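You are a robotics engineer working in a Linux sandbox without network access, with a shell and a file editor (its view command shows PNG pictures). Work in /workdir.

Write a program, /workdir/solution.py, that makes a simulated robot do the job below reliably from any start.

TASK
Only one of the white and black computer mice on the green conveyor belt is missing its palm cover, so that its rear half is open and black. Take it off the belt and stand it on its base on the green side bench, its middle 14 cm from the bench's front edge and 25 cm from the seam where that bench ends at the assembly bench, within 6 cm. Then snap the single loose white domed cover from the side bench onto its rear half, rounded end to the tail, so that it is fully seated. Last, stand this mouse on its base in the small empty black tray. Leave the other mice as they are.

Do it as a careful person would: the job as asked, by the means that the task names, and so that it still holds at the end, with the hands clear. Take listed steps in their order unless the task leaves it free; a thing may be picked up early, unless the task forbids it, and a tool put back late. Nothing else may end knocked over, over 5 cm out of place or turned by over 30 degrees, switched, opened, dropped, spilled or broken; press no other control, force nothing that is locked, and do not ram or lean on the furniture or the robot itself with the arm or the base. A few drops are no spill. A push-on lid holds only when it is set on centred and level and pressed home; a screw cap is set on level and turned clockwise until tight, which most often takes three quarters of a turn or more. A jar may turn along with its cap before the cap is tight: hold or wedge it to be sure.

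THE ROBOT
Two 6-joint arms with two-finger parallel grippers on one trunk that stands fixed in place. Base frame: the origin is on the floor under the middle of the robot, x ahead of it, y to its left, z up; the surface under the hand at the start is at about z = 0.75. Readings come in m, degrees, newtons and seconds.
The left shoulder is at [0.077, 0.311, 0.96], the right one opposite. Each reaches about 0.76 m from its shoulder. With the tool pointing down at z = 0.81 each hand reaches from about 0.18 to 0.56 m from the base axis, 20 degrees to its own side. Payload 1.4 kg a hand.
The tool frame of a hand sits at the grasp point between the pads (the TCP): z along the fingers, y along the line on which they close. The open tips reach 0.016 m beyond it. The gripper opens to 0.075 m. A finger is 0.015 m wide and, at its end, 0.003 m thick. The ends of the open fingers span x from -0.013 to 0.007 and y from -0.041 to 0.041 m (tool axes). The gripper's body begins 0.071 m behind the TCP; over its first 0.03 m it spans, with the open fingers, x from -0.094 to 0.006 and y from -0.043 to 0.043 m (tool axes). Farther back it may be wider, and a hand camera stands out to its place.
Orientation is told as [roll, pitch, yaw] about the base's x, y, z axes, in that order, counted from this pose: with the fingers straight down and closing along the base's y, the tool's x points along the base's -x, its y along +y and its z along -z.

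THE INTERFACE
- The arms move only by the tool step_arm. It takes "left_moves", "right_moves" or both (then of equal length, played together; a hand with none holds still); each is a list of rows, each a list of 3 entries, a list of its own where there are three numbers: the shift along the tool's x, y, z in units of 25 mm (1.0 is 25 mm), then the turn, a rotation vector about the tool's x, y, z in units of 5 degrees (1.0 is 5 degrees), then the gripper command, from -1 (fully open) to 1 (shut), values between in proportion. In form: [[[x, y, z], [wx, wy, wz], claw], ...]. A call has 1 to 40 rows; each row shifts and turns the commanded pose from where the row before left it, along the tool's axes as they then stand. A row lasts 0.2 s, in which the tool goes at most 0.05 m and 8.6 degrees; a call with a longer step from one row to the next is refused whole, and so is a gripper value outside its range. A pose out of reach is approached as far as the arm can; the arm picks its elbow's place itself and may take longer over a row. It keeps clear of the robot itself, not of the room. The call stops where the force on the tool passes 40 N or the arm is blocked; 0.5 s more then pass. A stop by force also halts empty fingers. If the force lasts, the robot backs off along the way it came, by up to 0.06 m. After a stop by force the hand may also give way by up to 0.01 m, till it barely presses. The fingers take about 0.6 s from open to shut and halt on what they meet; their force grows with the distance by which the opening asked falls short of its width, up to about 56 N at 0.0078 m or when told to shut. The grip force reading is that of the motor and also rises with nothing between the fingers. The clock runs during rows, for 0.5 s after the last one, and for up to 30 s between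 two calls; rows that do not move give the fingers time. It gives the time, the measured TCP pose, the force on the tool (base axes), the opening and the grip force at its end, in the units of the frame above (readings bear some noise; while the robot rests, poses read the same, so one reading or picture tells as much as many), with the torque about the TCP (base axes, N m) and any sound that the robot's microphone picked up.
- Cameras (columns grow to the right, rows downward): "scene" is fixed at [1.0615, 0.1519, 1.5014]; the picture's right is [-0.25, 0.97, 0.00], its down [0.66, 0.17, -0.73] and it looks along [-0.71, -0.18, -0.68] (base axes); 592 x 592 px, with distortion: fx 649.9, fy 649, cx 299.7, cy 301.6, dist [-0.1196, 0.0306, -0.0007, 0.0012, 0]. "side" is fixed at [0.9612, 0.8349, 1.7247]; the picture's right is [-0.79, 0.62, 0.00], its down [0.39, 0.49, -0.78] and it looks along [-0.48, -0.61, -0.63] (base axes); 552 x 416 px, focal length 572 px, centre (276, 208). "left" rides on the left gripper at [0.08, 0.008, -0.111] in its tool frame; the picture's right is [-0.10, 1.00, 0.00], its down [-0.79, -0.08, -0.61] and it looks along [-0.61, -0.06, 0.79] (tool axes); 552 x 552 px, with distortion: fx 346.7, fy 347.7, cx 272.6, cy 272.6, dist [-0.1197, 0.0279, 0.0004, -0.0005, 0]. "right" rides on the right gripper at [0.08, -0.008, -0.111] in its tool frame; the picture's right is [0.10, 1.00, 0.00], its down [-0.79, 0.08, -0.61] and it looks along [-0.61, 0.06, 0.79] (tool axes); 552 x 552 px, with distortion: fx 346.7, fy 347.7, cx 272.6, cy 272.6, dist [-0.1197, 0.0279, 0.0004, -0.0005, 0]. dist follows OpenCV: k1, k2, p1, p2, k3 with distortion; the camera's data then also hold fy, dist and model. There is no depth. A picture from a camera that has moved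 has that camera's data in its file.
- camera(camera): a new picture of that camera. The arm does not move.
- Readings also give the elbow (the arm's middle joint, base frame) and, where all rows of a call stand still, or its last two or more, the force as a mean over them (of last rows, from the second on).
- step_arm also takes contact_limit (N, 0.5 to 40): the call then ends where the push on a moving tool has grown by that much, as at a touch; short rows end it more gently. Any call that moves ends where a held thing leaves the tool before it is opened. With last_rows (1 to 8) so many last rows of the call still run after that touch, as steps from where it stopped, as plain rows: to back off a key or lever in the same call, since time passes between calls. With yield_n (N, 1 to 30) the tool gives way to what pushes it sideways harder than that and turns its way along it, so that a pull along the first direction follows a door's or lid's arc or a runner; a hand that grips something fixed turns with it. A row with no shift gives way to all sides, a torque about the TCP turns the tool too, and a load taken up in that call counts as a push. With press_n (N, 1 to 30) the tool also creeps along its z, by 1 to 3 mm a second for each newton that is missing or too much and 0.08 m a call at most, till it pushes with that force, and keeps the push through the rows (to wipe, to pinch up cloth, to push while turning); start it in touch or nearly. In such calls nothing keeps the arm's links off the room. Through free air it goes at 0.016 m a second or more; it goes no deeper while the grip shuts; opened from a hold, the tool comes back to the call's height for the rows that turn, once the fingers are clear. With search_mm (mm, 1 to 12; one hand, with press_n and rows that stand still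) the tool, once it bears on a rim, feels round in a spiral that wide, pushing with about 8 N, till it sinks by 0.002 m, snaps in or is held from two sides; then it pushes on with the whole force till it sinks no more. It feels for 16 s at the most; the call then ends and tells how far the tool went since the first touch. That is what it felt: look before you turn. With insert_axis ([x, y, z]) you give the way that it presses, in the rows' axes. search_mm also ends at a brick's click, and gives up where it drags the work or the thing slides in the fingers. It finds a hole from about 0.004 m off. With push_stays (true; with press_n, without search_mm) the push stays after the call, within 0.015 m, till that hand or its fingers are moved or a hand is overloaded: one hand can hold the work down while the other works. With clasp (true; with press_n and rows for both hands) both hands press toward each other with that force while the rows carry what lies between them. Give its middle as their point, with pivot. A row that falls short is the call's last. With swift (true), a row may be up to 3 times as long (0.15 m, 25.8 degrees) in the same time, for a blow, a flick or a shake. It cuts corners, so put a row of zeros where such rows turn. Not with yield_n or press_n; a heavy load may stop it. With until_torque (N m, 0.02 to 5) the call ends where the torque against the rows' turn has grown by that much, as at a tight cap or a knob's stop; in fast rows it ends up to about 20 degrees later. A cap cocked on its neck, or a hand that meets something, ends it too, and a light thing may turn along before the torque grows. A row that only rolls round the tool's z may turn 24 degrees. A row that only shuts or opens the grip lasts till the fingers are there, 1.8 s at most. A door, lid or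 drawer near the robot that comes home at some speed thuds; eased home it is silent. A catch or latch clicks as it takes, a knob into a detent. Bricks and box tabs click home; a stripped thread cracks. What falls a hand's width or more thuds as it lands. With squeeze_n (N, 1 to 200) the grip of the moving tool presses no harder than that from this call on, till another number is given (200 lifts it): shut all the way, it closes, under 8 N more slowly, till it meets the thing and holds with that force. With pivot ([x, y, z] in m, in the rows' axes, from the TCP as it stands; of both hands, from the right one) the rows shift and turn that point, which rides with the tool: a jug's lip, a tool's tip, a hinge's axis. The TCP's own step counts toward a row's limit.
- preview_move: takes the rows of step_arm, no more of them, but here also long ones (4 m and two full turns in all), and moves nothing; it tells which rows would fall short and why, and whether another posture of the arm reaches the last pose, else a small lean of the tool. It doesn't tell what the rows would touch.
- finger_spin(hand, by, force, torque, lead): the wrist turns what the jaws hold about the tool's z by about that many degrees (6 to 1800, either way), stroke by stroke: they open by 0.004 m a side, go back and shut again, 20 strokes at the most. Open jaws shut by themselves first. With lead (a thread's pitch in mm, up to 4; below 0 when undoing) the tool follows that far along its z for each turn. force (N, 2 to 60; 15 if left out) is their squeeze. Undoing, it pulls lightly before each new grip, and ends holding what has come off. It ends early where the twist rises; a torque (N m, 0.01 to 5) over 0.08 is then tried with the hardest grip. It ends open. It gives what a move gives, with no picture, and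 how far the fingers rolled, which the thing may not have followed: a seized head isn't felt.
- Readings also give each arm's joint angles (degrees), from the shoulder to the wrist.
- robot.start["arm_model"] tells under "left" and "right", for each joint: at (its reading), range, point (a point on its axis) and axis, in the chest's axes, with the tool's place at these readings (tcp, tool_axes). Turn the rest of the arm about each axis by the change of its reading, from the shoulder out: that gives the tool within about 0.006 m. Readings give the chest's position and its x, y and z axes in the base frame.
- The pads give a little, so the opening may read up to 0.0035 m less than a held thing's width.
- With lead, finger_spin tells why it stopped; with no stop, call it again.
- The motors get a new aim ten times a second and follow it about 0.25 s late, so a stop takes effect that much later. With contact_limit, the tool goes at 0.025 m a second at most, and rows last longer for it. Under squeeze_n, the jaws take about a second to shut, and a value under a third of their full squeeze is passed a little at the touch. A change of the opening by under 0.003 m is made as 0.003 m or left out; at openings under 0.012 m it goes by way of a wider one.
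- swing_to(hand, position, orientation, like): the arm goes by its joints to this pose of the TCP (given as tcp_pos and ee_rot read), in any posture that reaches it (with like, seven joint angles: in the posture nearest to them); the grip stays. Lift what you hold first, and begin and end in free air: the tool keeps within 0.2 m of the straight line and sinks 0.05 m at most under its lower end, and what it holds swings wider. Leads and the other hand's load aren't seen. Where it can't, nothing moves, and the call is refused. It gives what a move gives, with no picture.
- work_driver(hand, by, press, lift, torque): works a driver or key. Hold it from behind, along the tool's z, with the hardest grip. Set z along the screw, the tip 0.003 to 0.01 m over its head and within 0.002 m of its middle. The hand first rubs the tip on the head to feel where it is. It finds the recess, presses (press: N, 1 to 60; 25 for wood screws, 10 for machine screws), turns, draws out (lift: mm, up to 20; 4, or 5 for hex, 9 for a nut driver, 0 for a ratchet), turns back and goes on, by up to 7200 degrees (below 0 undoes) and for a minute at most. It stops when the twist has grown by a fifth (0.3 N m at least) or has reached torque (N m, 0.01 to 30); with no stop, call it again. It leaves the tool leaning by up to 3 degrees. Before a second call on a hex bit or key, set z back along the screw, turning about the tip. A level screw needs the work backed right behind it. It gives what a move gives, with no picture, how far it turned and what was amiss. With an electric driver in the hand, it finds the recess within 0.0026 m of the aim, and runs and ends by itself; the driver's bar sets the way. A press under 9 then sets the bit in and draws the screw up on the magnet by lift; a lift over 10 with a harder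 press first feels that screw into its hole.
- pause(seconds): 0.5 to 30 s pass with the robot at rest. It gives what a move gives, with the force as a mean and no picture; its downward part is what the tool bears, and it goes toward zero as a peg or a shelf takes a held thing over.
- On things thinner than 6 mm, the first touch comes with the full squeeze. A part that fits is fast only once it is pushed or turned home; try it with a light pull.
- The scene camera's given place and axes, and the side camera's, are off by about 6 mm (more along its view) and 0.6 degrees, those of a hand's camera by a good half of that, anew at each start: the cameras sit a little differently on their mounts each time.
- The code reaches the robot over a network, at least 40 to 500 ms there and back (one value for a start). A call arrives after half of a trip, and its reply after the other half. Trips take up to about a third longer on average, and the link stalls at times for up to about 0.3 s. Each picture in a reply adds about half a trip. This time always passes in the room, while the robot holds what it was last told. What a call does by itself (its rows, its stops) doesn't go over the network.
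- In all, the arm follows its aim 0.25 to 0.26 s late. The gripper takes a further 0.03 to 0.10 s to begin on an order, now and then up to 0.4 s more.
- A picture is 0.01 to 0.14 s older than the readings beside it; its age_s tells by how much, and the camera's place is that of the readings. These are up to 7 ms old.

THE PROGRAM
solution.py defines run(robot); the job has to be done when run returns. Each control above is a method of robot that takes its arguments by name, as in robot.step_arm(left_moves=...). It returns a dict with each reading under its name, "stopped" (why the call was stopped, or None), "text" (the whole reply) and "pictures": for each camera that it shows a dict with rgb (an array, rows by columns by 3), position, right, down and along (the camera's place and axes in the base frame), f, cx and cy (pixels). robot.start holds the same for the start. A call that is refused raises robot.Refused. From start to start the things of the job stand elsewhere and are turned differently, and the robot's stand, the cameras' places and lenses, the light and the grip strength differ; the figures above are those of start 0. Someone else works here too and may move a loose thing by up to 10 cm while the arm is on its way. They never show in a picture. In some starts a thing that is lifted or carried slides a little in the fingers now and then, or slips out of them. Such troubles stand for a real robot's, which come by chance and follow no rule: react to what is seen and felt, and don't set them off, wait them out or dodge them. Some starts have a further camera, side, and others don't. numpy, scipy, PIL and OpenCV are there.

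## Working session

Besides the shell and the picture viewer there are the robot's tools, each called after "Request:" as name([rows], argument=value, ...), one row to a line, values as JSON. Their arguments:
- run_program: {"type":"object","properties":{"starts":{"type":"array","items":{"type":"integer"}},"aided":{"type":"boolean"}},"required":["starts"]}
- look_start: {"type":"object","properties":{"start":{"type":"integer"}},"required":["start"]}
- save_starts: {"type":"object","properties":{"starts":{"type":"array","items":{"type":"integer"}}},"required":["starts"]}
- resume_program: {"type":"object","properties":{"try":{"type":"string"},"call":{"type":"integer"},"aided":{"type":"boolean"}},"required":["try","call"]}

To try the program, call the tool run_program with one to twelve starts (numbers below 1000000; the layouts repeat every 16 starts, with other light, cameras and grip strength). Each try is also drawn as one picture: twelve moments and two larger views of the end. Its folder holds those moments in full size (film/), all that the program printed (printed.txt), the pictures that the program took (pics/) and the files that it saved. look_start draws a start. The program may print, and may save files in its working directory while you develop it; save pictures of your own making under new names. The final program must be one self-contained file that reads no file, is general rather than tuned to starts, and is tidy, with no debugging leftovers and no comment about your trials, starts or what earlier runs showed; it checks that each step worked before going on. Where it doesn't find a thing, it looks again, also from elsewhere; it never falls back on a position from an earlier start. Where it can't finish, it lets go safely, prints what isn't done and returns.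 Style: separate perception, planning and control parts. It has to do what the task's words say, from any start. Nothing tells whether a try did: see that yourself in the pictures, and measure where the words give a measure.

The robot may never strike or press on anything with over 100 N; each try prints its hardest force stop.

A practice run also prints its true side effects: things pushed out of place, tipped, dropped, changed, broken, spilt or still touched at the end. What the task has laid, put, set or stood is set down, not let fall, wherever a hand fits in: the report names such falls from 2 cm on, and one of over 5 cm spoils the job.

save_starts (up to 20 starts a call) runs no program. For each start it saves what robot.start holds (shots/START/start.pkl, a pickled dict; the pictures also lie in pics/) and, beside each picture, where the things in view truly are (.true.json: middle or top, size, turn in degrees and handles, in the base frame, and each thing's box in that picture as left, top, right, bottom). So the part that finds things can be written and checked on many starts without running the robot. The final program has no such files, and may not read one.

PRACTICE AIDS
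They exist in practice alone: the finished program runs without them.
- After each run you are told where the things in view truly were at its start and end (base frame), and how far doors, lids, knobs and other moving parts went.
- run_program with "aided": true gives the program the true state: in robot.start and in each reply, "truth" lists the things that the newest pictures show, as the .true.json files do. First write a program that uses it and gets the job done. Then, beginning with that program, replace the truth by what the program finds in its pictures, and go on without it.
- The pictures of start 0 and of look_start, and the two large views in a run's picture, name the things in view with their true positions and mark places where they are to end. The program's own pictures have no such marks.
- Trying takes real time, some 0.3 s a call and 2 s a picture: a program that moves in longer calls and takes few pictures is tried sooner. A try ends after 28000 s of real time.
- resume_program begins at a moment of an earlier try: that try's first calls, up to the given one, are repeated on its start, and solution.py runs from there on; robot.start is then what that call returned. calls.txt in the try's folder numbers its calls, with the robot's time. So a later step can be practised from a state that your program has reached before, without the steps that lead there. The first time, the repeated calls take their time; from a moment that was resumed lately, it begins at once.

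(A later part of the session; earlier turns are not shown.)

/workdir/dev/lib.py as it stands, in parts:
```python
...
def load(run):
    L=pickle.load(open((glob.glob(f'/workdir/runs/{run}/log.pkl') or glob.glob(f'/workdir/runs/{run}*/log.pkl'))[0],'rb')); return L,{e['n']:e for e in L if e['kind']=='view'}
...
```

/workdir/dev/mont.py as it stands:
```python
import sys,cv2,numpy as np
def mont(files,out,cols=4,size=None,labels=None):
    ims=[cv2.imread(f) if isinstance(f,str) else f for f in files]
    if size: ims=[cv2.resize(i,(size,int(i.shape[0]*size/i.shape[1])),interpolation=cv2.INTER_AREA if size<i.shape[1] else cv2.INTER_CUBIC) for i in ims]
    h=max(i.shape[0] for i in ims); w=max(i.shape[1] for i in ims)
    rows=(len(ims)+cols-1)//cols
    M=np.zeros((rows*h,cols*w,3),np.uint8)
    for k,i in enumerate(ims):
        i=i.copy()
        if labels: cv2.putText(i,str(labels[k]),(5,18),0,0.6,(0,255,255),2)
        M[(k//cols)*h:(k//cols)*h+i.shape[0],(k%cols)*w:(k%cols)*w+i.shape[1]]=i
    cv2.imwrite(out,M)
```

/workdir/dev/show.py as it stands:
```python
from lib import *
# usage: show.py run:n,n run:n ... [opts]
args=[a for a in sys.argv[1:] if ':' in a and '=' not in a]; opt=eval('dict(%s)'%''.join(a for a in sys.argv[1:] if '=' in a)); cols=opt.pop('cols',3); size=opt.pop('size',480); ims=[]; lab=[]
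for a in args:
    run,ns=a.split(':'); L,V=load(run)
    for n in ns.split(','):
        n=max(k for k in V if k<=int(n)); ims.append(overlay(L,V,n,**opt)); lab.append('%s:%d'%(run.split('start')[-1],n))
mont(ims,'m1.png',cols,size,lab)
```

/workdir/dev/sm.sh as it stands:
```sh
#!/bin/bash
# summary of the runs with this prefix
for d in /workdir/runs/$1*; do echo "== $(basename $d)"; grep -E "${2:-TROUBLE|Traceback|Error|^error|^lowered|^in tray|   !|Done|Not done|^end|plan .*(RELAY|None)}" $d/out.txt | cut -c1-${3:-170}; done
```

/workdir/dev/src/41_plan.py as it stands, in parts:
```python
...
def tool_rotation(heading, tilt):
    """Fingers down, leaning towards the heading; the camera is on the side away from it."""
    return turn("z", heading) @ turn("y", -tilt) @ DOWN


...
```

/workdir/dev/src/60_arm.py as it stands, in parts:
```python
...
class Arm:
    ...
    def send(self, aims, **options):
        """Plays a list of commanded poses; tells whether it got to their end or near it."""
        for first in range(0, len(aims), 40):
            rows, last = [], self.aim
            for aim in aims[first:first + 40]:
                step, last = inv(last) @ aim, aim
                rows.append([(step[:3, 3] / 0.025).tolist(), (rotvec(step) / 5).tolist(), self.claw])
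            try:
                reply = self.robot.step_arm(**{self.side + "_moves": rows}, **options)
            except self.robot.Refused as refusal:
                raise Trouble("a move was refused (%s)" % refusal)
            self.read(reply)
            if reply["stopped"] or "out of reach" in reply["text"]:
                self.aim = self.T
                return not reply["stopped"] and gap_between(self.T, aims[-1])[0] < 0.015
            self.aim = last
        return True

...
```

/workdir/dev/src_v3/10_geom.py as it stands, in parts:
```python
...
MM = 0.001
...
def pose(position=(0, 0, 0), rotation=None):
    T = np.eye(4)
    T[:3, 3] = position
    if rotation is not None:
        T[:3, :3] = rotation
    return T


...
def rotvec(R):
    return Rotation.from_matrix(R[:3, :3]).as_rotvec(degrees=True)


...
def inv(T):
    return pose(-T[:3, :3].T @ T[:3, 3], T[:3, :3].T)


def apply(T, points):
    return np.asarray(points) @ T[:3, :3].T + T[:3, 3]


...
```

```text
truly, at the start (base frame, m): loose-covered mouse middle [0.577, 0.2, 0.772], turned -74.0 degrees; side bench top [0.34, 0.13, 0.75], turned -90.0 degrees; black tray top [0.292, -0.299, 0.754], turned 143.0 degrees; white palm cover middle [0.34, -0.02, 0.762], turned -90.0 degrees; bag of light guides middle [0.355, 0.55, 0.798], turned -90.0 degrees; black parts tray middle [0.292, -0.299, 0.76], turned 143.0 degrees; frosted light guide middle [0.515, -0.165, 0.757], turned -81.0 degrees; frosted light guide middle [0.53, -0.188, 0.759], turned 0.0 degrees; frosted light guide middle [0.543, -0.175, 0.752], turned -157.0 degrees; frosted light guide middle [0.545, -0.189, 0.758], turned -134.0 degrees; frosted light guide middle [0.548, -0.201, 0.76], turned -110.0 degrees; frosted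 light guide middle [0.555, -0.214, 0.77], turned -180.0 degrees; frosted light guide middle [0.556, -0.218, 0.761], turned -111.0 degrees; frosted light guide middle [0.57, -0.202, 0.767], turned 52.0 degrees; frosted light guide middle [0.562, -0.224, 0.754], turned -131.0 degrees; frosted light guide middle [0.57, -0.225, 0.762], turned -8.0 degrees
truly, at the end (base frame, m): loose-covered mouse middle [0.297, -0.296, 0.773], turned -44.0 degrees; side bench top [0.34, 0.13, 0.75], turned -90.0 degrees; black tray top [0.292, -0.299, 0.754], turned 143.0 degrees; bag of light guides middle [0.355, 0.55, 0.798], turned -90.0 degrees; left mouse button middle [0.291, -0.327, 0.781], turned to -0.0 degrees (shut 0.0, open 1.0); yellow thumb button middle [0.31, -0.326, 0.776], slid to -0.0 (shut 0.0, open 0.001); scroll wheel middle [0.273, -0.32, 0.778], turned to 0.0 degrees (shut 0.0, open 360.0); yellow speed button middle [0.29, -0.302, 0.788], slid to -0.0 (shut 0.0, open 0.001); right mouse button middle [0.265, -0.302, 0.781], turned to -0.0 degrees (shut 0.0, open 1.0); frosted light guide middle [0.304, -0.288, 0.782], turned -44.0 degrees; black parts tray middle [0.292, -0.299, 0.76], turned 143.0 degrees; white palm cover middle [0.323, -0.268, 0.778], turned -44.0 degrees; right mouse button middle [0.574, 0.368, 0.78], turned to -0.0 degrees (shut 0.0, open 1.0); scroll wheel middle [0.566, 0.35, 0.777], turned to -0.0 degrees (shut 0.0, open 360.0); left mouse button middle [0.574, 0.332, 0.78], turned to -0.0 degrees (shut 0.0, open 1.0); yellow speed button middle [0.591, 0.35, 0.787], slid to -0.0 (shut 0.0, open 0.001)
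truly, parts that move: right mouse button turns from 0 (shut) to 1 (open) degrees: -0 at the start, -0 to -0 on the way, -0 at the end; scroll wheel turns from 0 (shut) to 360 (open) degrees: -0 at the start, -0 to -0 on the way, -0 at the end; left mouse button turns from 0 (shut) to 1 (open) degrees: -0 at the start, -0 to -0 on the way, -0 at the end; yellow speed button slides from 0 (shut) to 1 (open) mm: -0 at the start, -0 to -0 on the way, -0 at the end; left mouse button turns from 0 (shut) to 1 (open) degrees: -0 at the start, -0 to -0 on the way, -0 at the end; yellow thumb button slides from 0 (shut) to 1 (open) mm: -0 at the start, -0 to -0 on the way, -0 at the end; scroll wheel turns from 0 (shut) to 360 (open) degrees: -0 at the start, -0 to -0 on the way, -0 at the end; scroll wheel turns from 0 (shut) to 360 (open) degrees: -0 at the start, -0 to -0 on the way, -0 at the end
Done.
end 172 t=273

start 5045: the program ran to its end; ended at 304 s after 161 calls; force stops 0; side effects: none; picture: runs/022_start5045/film.png
truly, at the start (base frame, m): loose-covered mouse middle [0.636, 0.129, 0.772], turned -155.0 degrees; side bench top [0.34, 0.08, 0.75], turned -90.0 degrees; black tray top [0.35, -0.358, 0.754], turned -168.0 degrees; bag of light guides middle [0.355, 0.5, 0.798], turned -90.0 degrees; white palm cover middle [0.34, -0.07, 0.762], turned -90.0 degrees; left mouse button middle [0.554, 0.639, 0.78], turned to -0.0 degrees (shut 0.0, open 1.0); scroll wheel middle [0.55, 0.659, 0.777], turned to -0.0 degrees (shut 0.0, open 360.0); yellow speed button middle [0.574, 0.653, 0.787], slid to -0.0 (shut 0.0, open 0.001); right mouse button middle [0.574, 0.318, 0.78], turned to -0.0 degrees (shut 0.0, open 1.0); right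 mouse button middle [0.562, 0.674, 0.78], turned to -0.0 degrees (shut 0.0, open 1.0); black parts tray middle [0.35, -0.358, 0.76], turned -168.0 degrees; scroll wheel middle [0.566, 0.3, 0.777], turned to -0.0 degrees (shut 0.0, open 360.0); finished mouse middle [0.584, 0.65, 0.772], turned -104.0 degrees; yellow speed button middle [0.591, 0.3, 0.787], slid to -0.0 (shut 0.0, open 0.001); left mouse button middle [0.574, 0.282, 0.78], turned to -0.0 degrees (shut 0.0, open 1.0); frosted light guide middle [0.515, -0.215, 0.757], turned -81.0 degrees
truly, at the end (base frame, m): loose-covered mouse middle [0.352, -0.356, 0.773], turned 12.0 degrees; side bench top [0.34, 0.08, 0.75], turned -90.0 degrees; black tray top [0.35, -0.358, 0.754], turned -168.0 degrees; bag of light guides middle [0.355, 0.5, 0.798], turned -90.0 degrees; right mouse button middle [0.34, -0.386, 0.781], turned to -0.0 degrees (shut 0.0, open 1.0); yellow speed button middle [0.354, -0.366, 0.788], slid to -0.0 (shut 0.0, open 0.001); scroll wheel middle [0.359, -0.39, 0.778], turned to 0.0 degrees (shut 0.0, open 360.0); left mouse button middle [0.375, -0.379, 0.781], turned to -0.0 degrees (shut 0.0, open 1.0); frosted light guide middle [0.35, -0.346, 0.782], turned 12.0 degrees; yellow thumb button middle [0.385, -0.362, 0.776], slid to -0.0 (shut 0.0, open 0.001); white palm cover middle [0.344, -0.319, 0.778], turned 12.0 degrees; black parts tray middle [0.35, -0.358, 0.76], turned -168.0 degrees; right mouse button middle [0.574, 0.318, 0.78], turned to -0.0 degrees (shut 0.0, open 1.0); scroll wheel middle [0.566, 0.3, 0.777], turned to -0.0 degrees (shut 0.0, open 360.0); frosted light guide middle [0.53, -0.238, 0.759], turned 0.0 degrees; frosted light guide middle [0.555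, -0.264, 0.77], turned -180.0 degrees
truly, parts that move: left mouse button turns from 0 (shut) to 1 (open) degrees: -0 at the start, -0 to -0 on the way, -0 at the end; scroll wheel turns from 0 (shut) to 360 (open) degrees: -0 at the start, -0 to -0 on the way, -0 at the end; yellow speed button slides from 0 (shut) to 1 (open) mm: -0 at the start, -0 to -0 on the way, -0 at the end; right mouse button turns from 0 (shut) to 1 (open) degrees: -0 at the start, -0 to -0 on the way, -0 at the end; right mouse button turns from 0 (shut) to 1 (open) degrees: -0 at the start, -0 to -0 on the way, -0 at the end; scroll wheel turns from 0 (shut) to 360 (open) degrees: -0 at the start, -0 to -0 on the way, -0 at the end; left mouse button turns from 0 (shut) to 1 (open) degrees: -0 at the start, -0 to -0 on the way, -0 at the end; left mouse button turns from 0 (shut) to 1 (open) degrees: -0 at the start, -0 to -0 on the way, -0 at the end
Done.
end 161 t=303

start 60054: the program ran to its end; ended at 270 s after 169 calls; force stops 0; side effects: none; picture: runs/022_start60054/film.png
truly, at the start (base frame, m): loose-covered mouse middle [0.694, 0.196, 0.772], turned 77.0 degrees; side bench top [0.39, 0.13, 0.75], turned -90.0 degrees; black tray top [0.414, -0.223, 0.754], turned 88.0 degrees; bag of light guides middle [0.405, 0.551, 0.798], turned -90.0 degrees; white palm cover middle [0.39, -0.02, 0.762], turned -90.0 degrees; black parts tray middle [0.414, -0.223, 0.76], turned 88.0 degrees; frosted light guide middle [0.565, -0.165, 0.757], turned -81.0 degrees; frosted light guide middle [0.58, -0.188, 0.759], turned 0.0 degrees; frosted light guide middle [0.593, -0.175, 0.752], turned -157.0 degrees; frosted light guide middle [0.595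, -0.189, 0.758], turned -134.0 degrees; frosted light guide middle [0.598, -0.201, 0.76], turned -110.0 degrees; left mouse button middle [0.608, 0.026, 0.78], turned to -0.0 degrees (shut 0.0, open 1.0); frosted light guide middle [0.605, -0.214, 0.77], turned -179.0 degrees; yellow thumb button middle [0.618, 0.01, 0.775], slid to -0.0 (shut 0.0, open 0.001); scroll wheel middle [0.605, 0.046, 0.777], turned to -0.0 degrees (shut 0.0, open 360.0); frosted light guide middle [0.606, -0.218, 0.761], turned -111.0 degrees
truly, at the end (base frame, m): loose-covered mouse middle [0.413, -0.222, 0.773], turned 96.0 degrees; side bench top [0.39, 0.13, 0.75], turned -90.0 degrees; black tray top [0.414, -0.223, 0.754], turned 88.0 degrees; bag of light guides middle [0.405, 0.551, 0.798], turned -90.0 degrees; white palm cover middle [0.374, -0.226, 0.778], turned 96.0 degrees; frosted light guide middle [0.402, -0.223, 0.782], turned 96.0 degrees; yellow speed button middle [0.422, -0.221, 0.788], slid to -0.0 (shut 0.0, open 0.001); right mouse button middle [0.441, -0.237, 0.781], turned to -0.0 degrees (shut 0.0, open 1.0); black parts tray middle [0.414, -0.223, 0.76], turned 88.0 degrees; scroll wheel middle [0.447, -0.218, 0.778], turned to -0.0 degrees (shut 0.0, open 360.0); left mouse button middle [0.437, -0.201, 0.781], turned to -0.0 degrees (shut 0.0, open 1.0); yellow thumb button middle [0.422, -0.19, 0.776], slid to -0.0 (shut 0.0, open 0.001); scroll wheel middle [0.616, 0.35, 0.777], turned to -0.0 degrees (shut 0.0, open 360.0); right mouse button middle [0.624, 0.368, 0.78], turned to -0.0 degrees (shut 0.0, open 1.0); left mouse button middle [0.624, 0.332, 0.78], turned to -0.0 degrees (shut 0.0, open 1.0); yellow speed button middle [0.641, 0.35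, 0.787], slid to -0.0 (shut 0.0, open 0.001)
truly, parts that move: left mouse button turns from 0 (shut) to 1 (open) degrees: -0 at the start, -0 to -0 on the way, -0 at the end; yellow thumb button slides from 0 (shut) to 1 (open) mm: -0 at the start, -0 to -0 on the way, -0 at the end; scroll wheel turns from 0 (shut) to 360 (open) degrees: -0 at the start, -0 to -0 on the way, -0 at the end; right mouse button turns from 0 (shut) to 1 (open) degrees: -0 at the start, -0 to -0 on the way, -0 at the end; yellow speed button slides from 0 (shut) to 1 (open) mm: -0 at the start, -0 to -0 on the way, -0 at the end; left mouse button turns from 0 (shut) to 1 (open) degrees: -0 at the start, -0 to -0 on the way, -0 at the end; right mouse button turns from 0 (shut) to 1 (open) degrees: -0 at the start, -0 to -0 on the way, -0 at the end; left mouse button turns from 0 (shut) to 1 (open) degrees: -0 at the start, -0 to -0 on the way, -0 at the end
Done.
end 169 t=270

start 70071: the program ran to its end; ended at 310 s after 173 calls; force stops 0; side effects: none; picture: runs/022_start70071/film.png
truly, at the start (base frame, m): loose-covered mouse middle [0.625, 0.195, 0.772], turned 99.0 degrees; side bench top [0.34, 0.08, 0.75], turned -90.0 degrees; black tray top [0.289, -0.324, 0.754], turned 54.0 degrees; bag of light guides middle [0.355, 0.5, 0.798], turned -90.0 degrees; white palm cover middle [0.34, -0.07, 0.762], turned -90.0 degrees; black parts tray middle [0.289, -0.324, 0.76], turned 54.0 degrees; frosted light guide middle [0.515, -0.215, 0.757], turned -81.0 degrees; frosted light guide middle [0.53, -0.238, 0.759], turned 0.0 degrees; frosted light guide middle [0.543, -0.225, 0.752], turned -157.0 degrees; frosted light guide middle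 [0.545, -0.239, 0.758], turned -134.0 degrees; frosted light guide middle [0.548, -0.251, 0.76], turned -110.0 degrees; frosted light guide middle [0.555, -0.264, 0.77], turned -180.0 degrees; frosted light guide middle [0.556, -0.268, 0.761], turned -111.0 degrees; frosted light guide middle [0.57, -0.252, 0.767], turned 52.0 degrees; left mouse button middle [0.554, 0.639, 0.78], turned to -0.0 degrees (shut 0.0, open 1.0); frosted light guide middle [0.562, -0.274, 0.754], turned -131.0 degrees
truly, at the end (base frame, m): loose-covered mouse middle [0.29, -0.323, 0.773], turned 54.0 degrees; side bench top [0.34, 0.08, 0.75], turned -90.0 degrees; black tray top [0.289, -0.324, 0.754], turned 54.0 degrees; bag of light guides middle [0.355, 0.5, 0.798], turned -90.0 degrees; right mouse button middle [0.3, -0.354, 0.781], turned to -0.0 degrees (shut 0.0, open 1.0); yellow speed button middle [0.297, -0.329, 0.788], slid to -0.0 (shut 0.0, open 0.001); scroll wheel middle [0.317, -0.344, 0.778], turned to 0.0 degrees (shut 0.0, open 360.0); frosted light guide middle [0.281, -0.317, 0.782], turned 54.0 degrees; left mouse button middle [0.322, -0.324, 0.781], turned to -0.0 degrees (shut 0.0, open 1.0); white palm cover middle [0.258, -0.3, 0.778], turned 54.0 degrees; yellow thumb button middle [0.318, -0.306, 0.776], slid to -0.0 (shut 0.0, open 0.001); black parts tray middle [0.289, -0.324, 0.76], turned 54.0 degrees; left mouse button middle [0.554, 0.639, 0.78], turned to -0.0 degrees (shut 0.0, open 1.0); right mouse button middle [0.574, 0.318, 0.78], turned to -0.0 degrees (shut 0.0, open 1.0); scroll wheel middle [0.566, 0.3, 0.777], turned to -0.0 degrees (shut 0.0, open 360.0); right mouse button middle [0.562, 0.674, 0.78], turned to -0.0 degrees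 (shut 0.0, open 1.0)
truly, parts that move: left mouse button turns from 0 (shut) to 1 (open) degrees: -0 at the start, -0 to -0 on the way, -0 at the end; left mouse button turns from 0 (shut) to 1 (open) degrees: -0 at the start, -0 to -0 on the way, -0 at the end; right mouse button turns from 0 (shut) to 1 (open) degrees: -0 at the start, -0 to -0 on the way, -0 at the end; scroll wheel turns from 0 (shut) to 360 (open) degrees: -0 at the start, -0 to -0 on the way, 0 at the end; right mouse button turns from 0 (shut) to 1 (open) degrees: -0 at the start, -0 to -0 on the way, -0 at the end; left mouse button turns from 0 (shut) to 1 (open) degrees: -0 at the start, -0 to -0 on the way, -0 at the end; yellow speed button slides from 0 (shut) to 1 (open) mm: -0 at the start, -0 to -0 on the way, -0 at the end; yellow thumb button slides from 0 (shut) to 1 (open) mm: -0 at the start, -0 to -0 on the way, -0 at the end
Looking again, because the left arm was stopped
Done.
end 173 t=309

start 80088: the program ran to its end; ended at 287 s after 159 calls; force stops 0; side effects: none; picture: runs/022_start80088/film.png
truly, at the start (base frame, m): loose-covered mouse middle [0.695, 0.179, 0.772], turned -116.0 degrees; side bench top [0.34, 0.08, 0.75], turned -90.0 degrees; black tray top [0.366, -0.364, 0.754], turned -168.0 degrees; bag of light guides middle [0.355, 0.5, 0.798], turned -90.0 degrees; white palm cover middle [0.34, -0.07, 0.762], turned -90.0 degrees; black parts tray middle [0.366, -0.364, 0.76], turned -168.0 degrees; frosted light guide middle [0.515, -0.215, 0.757], turned -81.0 degrees; frosted light guide middle [0.53, -0.238, 0.759], turned 0.0 degrees; frosted light guide middle [0.545, -0.239, 0.758], turned -134.0 degrees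; frosted light guide middle [0.543, -0.225, 0.752], turned -157.0 degrees; right mouse button middle [0.574, 0.318, 0.78], turned to -0.0 degrees (shut 0.0, open 1.0); frosted light guide middle [0.548, -0.251, 0.76], turned -110.0 degrees; scroll wheel middle [0.566, 0.3, 0.777], turned to -0.0 degrees (shut 0.0, open 360.0); frosted light guide middle [0.555, -0.264, 0.77], turned -180.0 degrees; frosted light guide middle [0.556, -0.268, 0.761], turned -111.0 degrees; left mouse button middle [0.574, 0.282, 0.78], turned to -0.0 degrees (shut 0.0, open 1.0)
truly, at the end (base frame, m): loose-covered mouse middle [0.367, -0.367, 0.773], turned 177.0 degrees; side bench top [0.34, 0.08, 0.75], turned -90.0 degrees; black tray top [0.366, -0.364, 0.754], turned -168.0 degrees; bag of light guides middle [0.355, 0.5, 0.798], turned -90.0 degrees; white palm cover middle [0.365, -0.406, 0.778], turned 177.0 degrees; frosted light guide middle [0.367, -0.378, 0.782], turned 177.0 degrees; yellow speed button middle [0.368, -0.358, 0.788], slid to -0.0 (shut 0.0, open 0.001); yellow thumb button middle [0.337, -0.353, 0.776], slid to -0.0 (shut 0.0, open 0.001); left mouse button middle [0.35, -0.34, 0.781], turned to -0.0 degrees (shut 0.0, open 1.0); scroll wheel middle [0.369, -0.333, 0.778], turned to 0.0 degrees (shut 0.0, open 360.0); right mouse button middle [0.387, -0.342, 0.781], turned to -0.0 degrees (shut 0.0, open 1.0); black parts tray middle [0.366, -0.364, 0.76], turned -168.0 degrees; frosted light guide middle [0.53, -0.238, 0.759], turned 0.0 degrees; right mouse button middle [0.574, 0.318, 0.78], turned to -0.0 degrees (shut 0.0, open 1.0); frosted light guide middle [0.555, -0.264, 0.77], turned -180.0 degrees; frosted light guide middle [0.556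, -0.268, 0.761], turned -111.0 degrees
truly, parts that move: right mouse button turns from 0 (shut) to 1 (open) degrees: -0 at the start, -0 to -0 on the way, -0 at the end; scroll wheel turns from 0 (shut) to 360 (open) degrees: -0 at the start, -0 to -0 on the way, 0 at the end; left mouse button turns from 0 (shut) to 1 (open) degrees: -0 at the start, -0 to -0 on the way, -0 at the end; right mouse button turns from 0 (shut) to 1 (open) degrees: -0 at the start, -0 to -0 on the way, -0 at the end; right mouse button turns from 0 (shut) to 1 (open) degrees: -0 at the start, -0 to -0 on the way, -0 at the end; yellow thumb button slides from 0 (shut) to 1 (open) mm: -0 at the start, -0 to -0 on the way, -0 at the end; left mouse button turns from 0 (shut) to 1 (open) degrees: -0 at the start, -0 to -0 on the way, -0 at the end; yellow speed button slides from 0 (shut) to 1 (open) mm: -0 at the start, -0 to -0 on the way, -0 at the end
Done.
end 159 t=286

start 123457: the program ran to its end; ended at 287 s after 158 calls; force stops 0; side effects: none; picture: runs/022_start123457/film.png
truly, at the start (base frame, m): loose-covered mouse middle [0.527, 0.21, 0.772], turned -153.0 degrees; side bench top [0.29, 0.13, 0.75], turned -90.0 degrees; black tray top [0.233, -0.307, 0.754], turned 3.0 degrees; bag of light guides middle [0.305, 0.55, 0.798], turned -90.0 degrees; frosted light guide middle [0.465, -0.165, 0.757], turned -81.0 degrees; frosted light guide middle [0.48, -0.188, 0.759], turned 0.0 degrees; frosted light guide middle [0.495, -0.189, 0.758], turned -134.0 degrees; frosted light guide middle [0.505, -0.214, 0.77], turned -180.0 degrees; frosted light guide middle [0.493, -0.175, 0.752], turned -157.0 degrees; frosted light guide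 middle [0.498, -0.201, 0.76], turned -110.0 degrees; white palm cover middle [0.29, -0.02, 0.762], turned -90.0 degrees; frosted light guide middle [0.506, -0.218, 0.761], turned -111.0 degrees; frosted light guide middle [0.52, -0.202, 0.767], turned 52.0 degrees; frosted light guide middle [0.512, -0.224, 0.754], turned -131.0 degrees; frosted light guide middle [0.52, -0.225, 0.762], turned -8.0 degrees; frosted light guide middle [0.55, -0.192, 0.766], turned -148.0 degrees
truly, at the end (base frame, m): loose-covered mouse middle [0.234, -0.307, 0.773], turned -156.0 degrees; side bench top [0.29, 0.13, 0.75], turned -90.0 degrees; black tray top [0.233, -0.307, 0.754], turned 3.0 degrees; bag of light guides middle [0.305, 0.55, 0.798], turned -90.0 degrees; white palm cover middle [0.25, -0.342, 0.778], turned -155.0 degrees; frosted light guide middle [0.238, -0.317, 0.782], turned -156.0 degrees; yellow speed button middle [0.23, -0.298, 0.788], slid to -0.0 (shut 0.0, open 0.001); yellow thumb button middle [0.201, -0.309, 0.776], slid to -0.0 (shut 0.0, open 0.001); left mouse button middle [0.206, -0.291, 0.781], turned to -0.0 degrees (shut 0.0, open 1.0); black parts tray middle [0.233, -0.307, 0.76], turned 3.0 degrees; right mouse button middle [0.239, -0.276, 0.781], turned to -0.0 degrees (shut 0.0, open 1.0); scroll wheel middle [0.22, -0.276, 0.778], turned to -0.0 degrees (shut 0.0, open 360.0); right mouse button middle [0.524, 0.368, 0.78], turned to -0.0 degrees (shut 0.0, open 1.0); scroll wheel middle [0.516, 0.35, 0.777], turned to -0.0 degrees (shut 0.0, open 360.0); left mouse button middle [0.524, 0.332, 0.78], turned to -0.0 degrees (shut 0.0, open 1.0); yellow speed button middle [0.541, 0.35, 0.787], slid to -0.0 (shut 0.0, open 0.001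)
truly, parts that move: right mouse button turns from 0 (shut) to 1 (open) degrees: -0 at the start, -0 to -0 on the way, -0 at the end; scroll wheel turns from 0 (shut) to 360 (open) degrees: -0 at the start, -0 to -0 on the way, -0 at the end; left mouse button turns from 0 (shut) to 1 (open) degrees: -0 at the start, -0 to -0 on the way, -0 at the end; yellow speed button slides from 0 (shut) to 1 (open) mm: -0 at the start, -0 to -0 on the way, -0 at the end; left mouse button turns from 0 (shut) to 1 (open) degrees: -0 at the start, -0 to -0 on the way, -0 at the end; yellow thumb button slides from 0 (shut) to 1 (open) mm: -0 at the start, -0 to -0 on the way, -0 at the end; scroll wheel turns from 0 (shut) to 360 (open) degrees: -0 at the start, -0 to -0 on the way, -0 at the end; right mouse button turns from 0 (shut) to 1 (open) degrees: -0 at the start, -0 to -0 on the way, -0 at the end
Done.
end 158 t=286

start 234570: the program ran to its end; ended at 231 s after 153 calls; force stops 0; side effects: none; picture: runs/022_start234570/film.png
truly, at the start (base frame, m): loose-covered mouse middle [0.697, 0.188, 0.772], turned -93.0 degrees; side bench top [0.39, 0.18, 0.75], turned -90.0 degrees; black tray top [0.421, -0.154, 0.754], turned 13.0 degrees; black parts tray middle [0.421, -0.154, 0.76], turned 13.0 degrees; white palm cover middle [0.39, 0.03, 0.762], turned -90.0 degrees; frosted light guide middle [0.565, -0.115, 0.757], turned -81.0 degrees; frosted light guide middle [0.58, -0.138, 0.759], turned 0.0 degrees; scroll wheel middle [0.605, 0.096, 0.777], turned to -0.0 degrees (shut 0.0, open 360.0); right mouse button middle [0.618, 0.111, 0.78], turned to -0.0 degrees (shut 0.0, open 1.0); frosted light guide middle [0.595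, -0.139, 0.758], turned -134.0 degrees; frosted light guide middle [0.593, -0.125, 0.752], turned -157.0 degrees; frosted light guide middle [0.598, -0.151, 0.76], turned -110.0 degrees; left mouse button middle [0.608, 0.076, 0.78], turned to -0.0 degrees (shut 0.0, open 1.0); frosted light guide middle [0.605, -0.164, 0.77], turned -180.0 degrees; frosted light guide middle [0.606, -0.168, 0.761], turned -111.0 degrees; yellow speed button middle [0.629, 0.089, 0.787], slid to -0.0 (shut 0.0, open 0.001)
truly, at the end (base frame, m): loose-covered mouse middle [0.422, -0.157, 0.773], turned -167.0 degrees; side bench top [0.39, 0.18, 0.75], turned -90.0 degrees; black tray top [0.421, -0.154, 0.754], turned 13.0 degrees; bag of light guides middle [0.405, 0.6, 0.798], turned -90.0 degrees; white palm cover middle [0.43, -0.195, 0.778], turned -167.0 degrees; frosted light guide middle [0.424, -0.168, 0.782], turned -167.0 degrees; yellow thumb button middle [0.389, -0.152, 0.776], slid to -0.0 (shut 0.0, open 0.001); yellow speed button middle [0.419, -0.148, 0.788], slid to -0.0 (shut 0.0, open 0.001); left mouse button middle [0.398, -0.135, 0.781], turned to -0.0 degrees (shut 0.0, open 1.0); scroll wheel middle [0.616, 0.4, 0.777], turned to -0.0 degrees (shut 0.0, open 360.0); right mouse button middle [0.624, 0.418, 0.78], turned to -0.0 degrees (shut 0.0, open 1.0); black parts tray middle [0.421, -0.154, 0.76], turned 13.0 degrees; left mouse button middle [0.624, 0.382, 0.78], turned to -0.0 degrees (shut 0.0, open 1.0); scroll wheel middle [0.414, -0.124, 0.778], turned to 0.0 degrees (shut 0.0, open 360.0); yellow speed button middle [0.641, 0.4, 0.787], slid to -0.0 (shut 0.0, open 0.001); right mouse button middle [0.433, -0.127, 0.781], turned to -0.0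 degrees (shut 0.0, open 1.0)
truly, parts that move: scroll wheel turns from 0 (shut) to 360 (open) degrees: -0 at the start, -0 to -0 on the way, 0 at the end; right mouse button turns from 0 (shut) to 1 (open) degrees: -0 at the start, -0 to 0.7 on the way, -0 at the end; left mouse button turns from 0 (shut) to 1 (open) degrees: -0 at the start, -0 to 0.4 on the way, -0 at the end; yellow speed button slides from 0 (shut) to 1 (open) mm: -0 at the start, -0 to -0 on the way, -0 at the end; left mouse button turns from 0 (shut) to 1 (open) degrees: -0 at the start, -0 to -0 on the way, -0 at the end; yellow thumb button slides from 0 (shut) to 1 (open) mm: -0 at the start, -0 to -0 on the way, -0 at the end; left mouse button turns from 0 (shut) to 1 (open) degrees: -0 at the start, -0 to -0 on the way, -0 at the end; scroll wheel turns from 0 (shut) to 360 (open) degrees: -0 at the start, -0 to -0 on the way, -0 at the end
Done.
end 153 t=231

start 345675: the program ran to its end; ended at 286 s after 179 calls; force stops 0; side effects: none; picture: runs/022_start345675/film.png
truly, at the start (base frame, m): loose-covered mouse middle [0.583, 0.157, 0.772], turned -99.0 degrees; side bench top [0.34, 0.13, 0.75], turned -90.0 degrees; black tray top [0.316, -0.187, 0.754], turned 36.0 degrees; white palm cover middle [0.34, -0.02, 0.762], turned -90.0 degrees; scroll wheel middle [0.548, 0.162, 0.777], turned to -0.0 degrees (shut 0.0, open 360.0); right mouse button middle [0.559, 0.179, 0.78], turned to -0.0 degrees (shut 0.0, open 1.0); left mouse button middle [0.554, 0.143, 0.78], turned to -0.0 degrees (shut 0.0, open 1.0); yellow speed button middle [0.573, 0.158, 0.787], slid to -0.0 (shut 0.0, open 0.001); black parts tray middle [0.316, -0.187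, 0.76], turned 36.0 degrees; yellow thumb button middle [0.565, 0.128, 0.775], slid to -0.0 (shut 0.0, open 0.001); frosted light guide middle [0.593, 0.155, 0.781], turned -99.0 degrees; left mouse button middle [0.574, 0.332, 0.78], turned to -0.0 degrees (shut 0.0, open 1.0); scroll wheel middle [0.566, 0.35, 0.777], turned to -0.0 degrees (shut 0.0, open 360.0); yellow thumb button middle [0.588, 0.319, 0.775], slid to -0.0 (shut 0.0, open 0.001); right mouse button middle [0.568, 0.061, 0.78], turned to -0.0 degrees (shut 0.0, open 1.0); scroll wheel middle [0.555, 0.046, 0.777], turned to -0.0 degrees (shut 0.0, open 360.0)
truly, at the end (base frame, m): loose-covered mouse middle [0.312, -0.186, 0.773], turned -143.0 degrees; side bench top [0.34, 0.13, 0.75], turned -90.0 degrees; black tray top [0.316, -0.187, 0.754], turned 36.0 degrees; bag of light guides middle [0.355, 0.55, 0.798], turned -90.0 degrees; white palm cover middle [0.335, -0.217, 0.778], turned -143.0 degrees; frosted light guide middle [0.318, -0.195, 0.782], turned -143.0 degrees; yellow thumb button middle [0.279, -0.195, 0.776], slid to -0.0 (shut 0.0, open 0.001); yellow speed button middle [0.306, -0.179, 0.788], slid to -0.0 (shut 0.0, open 0.001); left mouse button middle [0.281, -0.176, 0.781], turned to -0.0 degrees (shut 0.0, open 1.0); black parts tray middle [0.316, -0.187, 0.76], turned 36.0 degrees; scroll wheel middle [0.291, -0.159, 0.778], turned to -0.0 degrees (shut 0.0, open 360.0); right mouse button middle [0.31, -0.154, 0.781], turned to -0.0 degrees (shut 0.0, open 1.0); right mouse button middle [0.574, 0.368, 0.78], turned to -0.0 degrees (shut 0.0, open 1.0); scroll wheel middle [0.566, 0.35, 0.777], turned to -0.0 degrees (shut 0.0, open 360.0); left mouse button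 middle [0.574, 0.332, 0.78], turned to -0.0 degrees (shut 0.0, open 1.0); yellow speed button middle [0.591, 0.35, 0.787], slid to -0.0 (shut 0.0, open 0.001)
truly, parts that move: scroll wheel turns from 0 (shut) to 360 (open) degrees: -0 at the start, -0 to -0 on the way, -0 at the end; right mouse button turns from 0 (shut) to 1 (open) degrees: -0 at the start, -0 to -0 on the way, -0 at the end; left mouse button turns from 0 (shut) to 1 (open) degrees: -0 at the start, -0 to -0 on the way, -0 at the end; yellow speed button slides from 0 (shut) to 1 (open) mm: -0 at the start, -0 to -0 on the way, -0 at the end; yellow thumb button slides from 0 (shut) to 1 (open) mm: -0 at the start, -0 to -0 on the way, -0 at the end; left mouse button turns from 0 (shut) to 1 (open) degrees: -0 at the start, -0 to -0 on the way, -0 at the end; scroll wheel turns from 0 (shut) to 360 (open) degrees: -0 at the start, -0 to -0 on the way, -0 at the end; right mouse button turns from 0 (shut) to 1 (open) degrees: -0 at the start, -0 to -0 on the way, -0 at the end
Done.
end 179 t=286

start 456796: the program ran to its end; ended at 248 s after 157 calls; force stops 0; side effects: none; picture: runs/022_start456796/film.png
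truly, at the start (base frame, m): loose-covered mouse middle [0.614, 0.251, 0.772], turned -90.0 degrees; side bench top [0.29, 0.18, 0.75], turned -90.0 degrees; black tray top [0.321, -0.15, 0.754], turned 156.0 degrees; bag of light guides middle [0.305, 0.6, 0.798], turned -90.0 degrees; white palm cover middle [0.29, 0.03, 0.762], turned -90.0 degrees; black parts tray middle [0.321, -0.15, 0.76], turned 156.0 degrees; frosted light guide middle [0.465, -0.115, 0.757], turned -81.0 degrees; frosted light guide middle [0.48, -0.138, 0.759], turned 0.0 degrees; frosted light guide middle [0.493, -0.125, 0.752], turned -157.0 degrees; frosted light guide middle [0.495, -0.139, 0.758], turned -134.0 degrees; frosted light guide middle [0.498, -0.151, 0.76], turned -110.0 degrees; frosted light guide middle [0.505, -0.164, 0.77], turned -180.0 degrees; frosted light guide middle [0.506, -0.168, 0.761], turned -111.0 degrees; frosted light guide middle [0.52, -0.152, 0.767], turned 52.0 degrees; frosted light guide middle [0.512, -0.174, 0.754], turned -131.0 degrees; frosted light guide middle [0.52, -0.175, 0.762], turned -8.0 degrees
truly, at the end (base frame, m): loose-covered mouse middle [0.321, -0.146, 0.773], turned -23.0 degrees; side bench top [0.29, 0.18, 0.75], turned -90.0 degrees; black tray top [0.321, -0.15, 0.754], turned 157.0 degrees; bag of light guides middle [0.305, 0.6, 0.798], turned -90.0 degrees; scroll wheel middle [0.516, 0.4, 0.777], turned to -0.0 degrees (shut 0.0, open 360.0); right mouse button middle [0.524, 0.418, 0.78], turned to -0.0 degrees (shut 0.0, open 1.0); left mouse button middle [0.524, 0.382, 0.78], turned to -0.0 degrees (shut 0.0, open 1.0); yellow speed button middle [0.541, 0.4, 0.787], slid to -0.0 (shut 0.0, open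 0.001); yellow thumb button middle [0.538, 0.369, 0.775], slid to -0.0 (shut 0.0, open 0.001); finished mouse middle [0.551, 0.4, 0.772], turned -90.0 degrees; frosted light guide middle [0.561, 0.4, 0.781], turned -90.0 degrees; scroll wheel middle [0.307, -0.177, 0.778], turned to -0.0 degrees (shut 0.0, open 360.0); left mouse button middle [0.327, -0.177, 0.781], turned to -0.0 degrees (shut 0.0, open 1.0); right mouse button middle [0.294, -0.163, 0.781], turned to -0.0 degrees (shut 0.0, open 1.0); yellow thumb button middle [0.344, -0.169, 0.776], slid to -0.0 (shut 0.0, open 0.001); yellow speed button middle [0.317, -0.154, 0.788], slid to -0.0 (shut 0.0, open 0.001)
truly, parts that move: scroll wheel turns from 0 (shut) to 360 (open) degrees: -0 at the start, -0 to -0 on the way, -0 at the end; right mouse button turns from 0 (shut) to 1 (open) degrees: -0 at the start, -0 to -0 on the way, -0 at the end; left mouse button turns from 0 (shut) to 1 (open) degrees: -0 at the start, -0 to -0 on the way, -0 at the end; yellow speed button slides from 0 (shut) to 1 (open) mm: -0 at the start, -0 to -0 on the way, -0 at the end; yellow thumb button slides from 0 (shut) to 1 (open) mm: -0 at the start, -0 to -0 on the way, -0 at the end; scroll wheel turns from 0 (shut) to 360 (open) degrees: -0 at the start, -0 to -0 on the way, -0 at the end; left mouse button turns from 0 (shut) to 1 (open) degrees: -0 at the start, -0 to -0 on the way, -0 at the end; left mouse button turns from 0 (shut) to 1 (open) degrees: -0 at the start, -0 to -0 on the way, -0 at the end
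Done.
end 157 t=248
```

```bash
cd /workdir/dev; ./sm.sh 022 "TROUBLE|Traceback|   !|plan .*(RELAY|None)|False" 210 | sed 's/step_arm//' | grep -v "heard: snap" | awk '{printf "%s%s", ($1=="=="?"\n":" | "), $0}' | sed 's/  */ /g'; echo; grep -vE "^      \." /workdir/runs/022_start234570/out.txt | sed -n 6,60p | cut -c1-150
```

```text
== 022_start1005 | ! 39 ['heard: click, click']
== 022_start123457
== 022_start2018
== 022_start234570 | ! 16 ['heard: click, click'] | ! 32 ['heard: click']
== 022_start3027
== 022_start345675
== 022_start4036
== 022_start456796
== 022_start5045
== 022_start60054
== 022_start70071 | ! 23 ['stopped in row 5 (left hand): the held thing left the tool; the commanded pose is now the measured one'] | TROUBLE 23 the left arm was stopped ['stand_on_bench', 'fetch', 'pick', 'move']
== 022_start80088
# 3 t=10 stand_on_bench
  plan 3 open mouse (702 190 751 h-3 l0) left y-36 h89 t36 -> (391 190 750 h29 l0) z22  room 32
    ? 6 open mouse 0.045 ['(695 188 750 h-3 l1)'] 0.2s
    ? 6 mouse 0.045 ['(637 88 748 h-15 l1)'] 0.2s
  plan 6 open mouse (695 188 750 h-3 l1) left y-38 h89 t32 -> (391 190 750 h22 l0) z22  room 19
   ! 16 step_arm ['heard: click, click']
   ! 32 step_arm ['heard: click']
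lowered 32 expected 21 went 24 F [0.1, 1.0, 1.1, 1.9, 4.3]
# 36 t=75 bring_cover
  plan 36 cover (395 36 749 h-2 l0) left y24 h89 t0 -> (423 204 760 h21 l9) z50  room 50
    ? 40 cover 0.045 ['(391 32 747 h0 l0)'] 0.1s
    ? 40 open mouse 0.045 ['(389 191 752 h21 l1)'] 0.2s
    ? 40 tray 0.045 ['(417 -150 750 h102 l0)'] 0.2s
  plan 40 cover (391 32 747 h0 l0) left y24 h89 t0 -> (424 204 765 h21 l8) z50  room 51
# 40 t=81 rehearse
    ? 43 open mouse 0.045 ['(386 191 749 h21 l1)'] 0.1s
    ? 43 cover 0.045 ['(387 32 744 h0 l1)'] 0.1s
  plan 46 cover (387 32 744 h0 l1) left y24 h89 t0 -> (421 205 762 h21 l8) z50  room 48
# 60 t=106 lay_cover
# 80 t=129 seat_cover
error 82 [ 0.   0.   0.9  0.2 -0.4 -0.1] True
# 82 t=130 press
   ! 90 step_arm ['heard: snap']
error 96 [ 0.3  0.3 -0.5 -0.2 -0.3 -0. ] True
# 96 t=152 stand_in_tray
  plan 96 mouse (384 189 750 h21 l1) left y28 h89 t30 -> (417 -150 754 h-62 l0) z36  room 33
    ? 99 mouse 0.045 ['(384 190 749 h21 l1)'] 0.2s
  plan 99 mouse (384 190 749 h21 l1) left y28 h89 t30 -> (417 -150 754 h-62 l0) z36  room 32
# 99 t=156 rehearse
    ? 102 tray 0.045 ['(422 -155 749 h101 l1)'] 0.1s
  plan 105 mouse (384 190 749 h21 l1) left y-40 h89 t24 -> (421 -156 758 h-78 l1) z36  room 26
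lowered 143 expected 32 went 33 F [-0.6, 0.9, -0.3, 1.9, 2.5]
in tray [   0.2   -1.9    1.2    0.4    0.4 -179.6] True
Done.
end 153 t=231
```

```bash
cd /workdir/dev; export OMP_NUM_THREADS=1 OPENBLAS_NUM_THREADS=1; cat > calls.py <<'E'
from lib import *
L,V=load(sys.argv[1]); a,b=map(int,sys.argv[2].split('-'))
for e in L:
    if e['kind']=='call' and a<=e['n']<=b:
        h='left' if 'left_moves' in e['kw'] or e['kw'].get('camera')=='left' else 'right'; r=e['reply']
        rows=e['kw'].get(h+'_moves',[])
        print(e['n'],e['name'][:4],h[0],len(rows),rows[-1][2] if rows else '',e['kw'].get('squeeze_n',''),(np.array(r.get(h+'_tcp_pos',[0]))/MM).round(1),'gap %.1f'%(r.get(h+'_finger_gap',0)/MM),r.get(h+'_wrist_force'),[l for l in r['text'].split('\n') if 'heard' in l or 'stopped' in l])
    if e['kind']=='track' and a<=e['n']<=b and e['T'] is not None and V[e['n']].get('tool') is not None:
        G=inv(e['T'])@V[e['n']]['tool']; print('      ',e['what'],'tips',(apply(G,[0,0,.016])/MM).round(1),'rot',rotvec(G@inv(pose((0,0,0),tool_rotation(90,0)))).round(1))
E
python calls.py 022_start234570 12-34; python calls.py 022_start1005 36-41; python calls.py 022_start70071 18-24;  python show.py 022_start234570:15,17,19 022_start1005:30 022_start70071:22,40
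```

```text
12 came l 0   [0.] gap 0.0 None []
       open mouse tips [ -0.7 -37.1  24.3] rot [32.2  0.  -0. ]
13 step l 4 -1.0  [649.8 189.5 774.1] gap 75.0 [-6.7, 2.1, 2.2] []
14 step l 3 -1.0  [649.5 188.5 771.8] gap 75.0 [-12.2, 2.5, 0.5] []
15 came l 0   [0.] gap 0.0 None []
       open mouse tips [ -0.  -37.5   6.4] rot [32.  0. -0.]
16 step l 6 1.0 22 [650.2 188.1 771.7] gap 60.3 [-0.7, 0.4, 1.6] ['heard: click, click']
17 came l 0   [0.] gap 0.0 None []
       open mouse tips [  0.3 -38.4   7.3] rot [31.2 -0.1 -0.3]
18 step l 5 1.0  [644.5 189.  781.7] gap 60.3 [3.0, -0.3, -3.0] []
19 step l 4 1.0  [648.6 188.4 793.9] gap 60.3 [6.9, -1.5, 0.8] []
20 came l 0   [0.] gap 0.0 None []
       open mouse tips [  0.3 -38.1   7.4] rot [30.9 -0.1 -0.3]
21 step l 18 1.0  [347.5 172.  792.6] gap 60.3 [3.4, -0.8, -2.7] []
22 came l 0   [0.] gap 0.0 None []
       open mouse tips [  0.1 -38.    7.4] rot [30.9 -0.1 -0.4]
23 step l 2 1.0  [344.7 172.8 786.9] gap 60.3 [0.1, 0.5, 1.7] []
24 step l 2 1.0  [345.6 173.9 783. ] gap 60.3 [-0.7, 0.7, 0.8] []
25 step l 2 1.0  [345.2 173.2 780.5] gap 60.3 [-2.0, 1.5, 1.0] []
26 step l 2 1.0  [345.2 172.6 779.4] gap 60.3 [0.4, 1.6, 1.6] []
27 step l 2 1.0  [345.4 173.8 776.7] gap 60.3 [0.1, -1.1, 2.3] []
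28 step l 2 1.0  [345.1 173.5 774.8] gap 60.3 [-0.8, -0.2, 0.1] []
29 step l 2 1.0  [345.9 172.5 773.2] gap 60.3 [-1.2, 1.0, 1.0] []
30 step l 2 1.0  [346.5 172.7 771.4] gap 60.3 [-0.7, 0.6, 1.1] []
31 step l 2 1.0  [345.5 172.3 769.4] gap 60.3 [-0.8, 0.7, 1.9] []
32 step l 2 1.0  [345.9 172.9 768.8] gap 60.3 [-0.6, 0.0, 4.3] ['heard: click']
33 step l 1 1.0  [345.8 172.2 769. ] gap 60.3 [-1.3, 1.4, 1.6] []
34 step l 6 -1.0  [345.9 172.6 768.9] gap 75.0 [-0.5, 0.3, 1.4] []
36 step l 2 1.0  [335.7 134.7 776.5] gap 60.2 [0.0, 0.7, 1.4] []
37 step l 2 1.0  [335.1 134.9 774.3] gap 60.2 [-2.1, 1.0, 1.2] []
38 step l 2 1.0  [335.9 134.4 773.5] gap 60.2 [-0.1, 1.1, 2.6] []
39 step l 2 1.0  [336.4 133.9 772.8] gap 60.2 [-3.9, 0.8, 4.1] ['heard: click, click']
40 step l 2 1.0  [336.7 134.4 772.4] gap 60.2 [-3.7, 1.3, 7.0] []
41 step l 1 1.0  [336.4 133.8 773.1] gap 60.2 [-0.9, 0.4, 1.1] []
18 came l 0   [0.] gap 0.0 None []
       open mouse tips [ 0.3 17.8  8.5] rot [  -0.2  -37.3 -176. ]
19 step l 3 -1.0  [600.7 189.2 775.6] gap 75.0 [5.1, -0.4, -1.4] []
20 came l 0   [0.] gap 0.0 None []
       open mouse tips [ 0.8 19.4  6. ] rot [  -0.1  -37.1 -176. ]
21 step l 6 1.0 22 [599.6 189.4 774.3] gap 65.3 [7.6, -2.8, -0.7] []
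22 came l 0   [0.] gap 0.0 None []
       open mouse tips [-0.2 20.5  4.3] rot [   0.1  -37.  -175.4]
23 step l 5 1.0  [600.6 189.1 806.1] gap 26.9 [-2.2, 0.3, 2.5] ['stopped in row 5 (left hand): the held thing left the tool; the commanded pose is now the measured one']
24 step l 1 1.0  [601.2 190.  807.4] gap 1.8 [9.0, -2.8, 1.6] []
```

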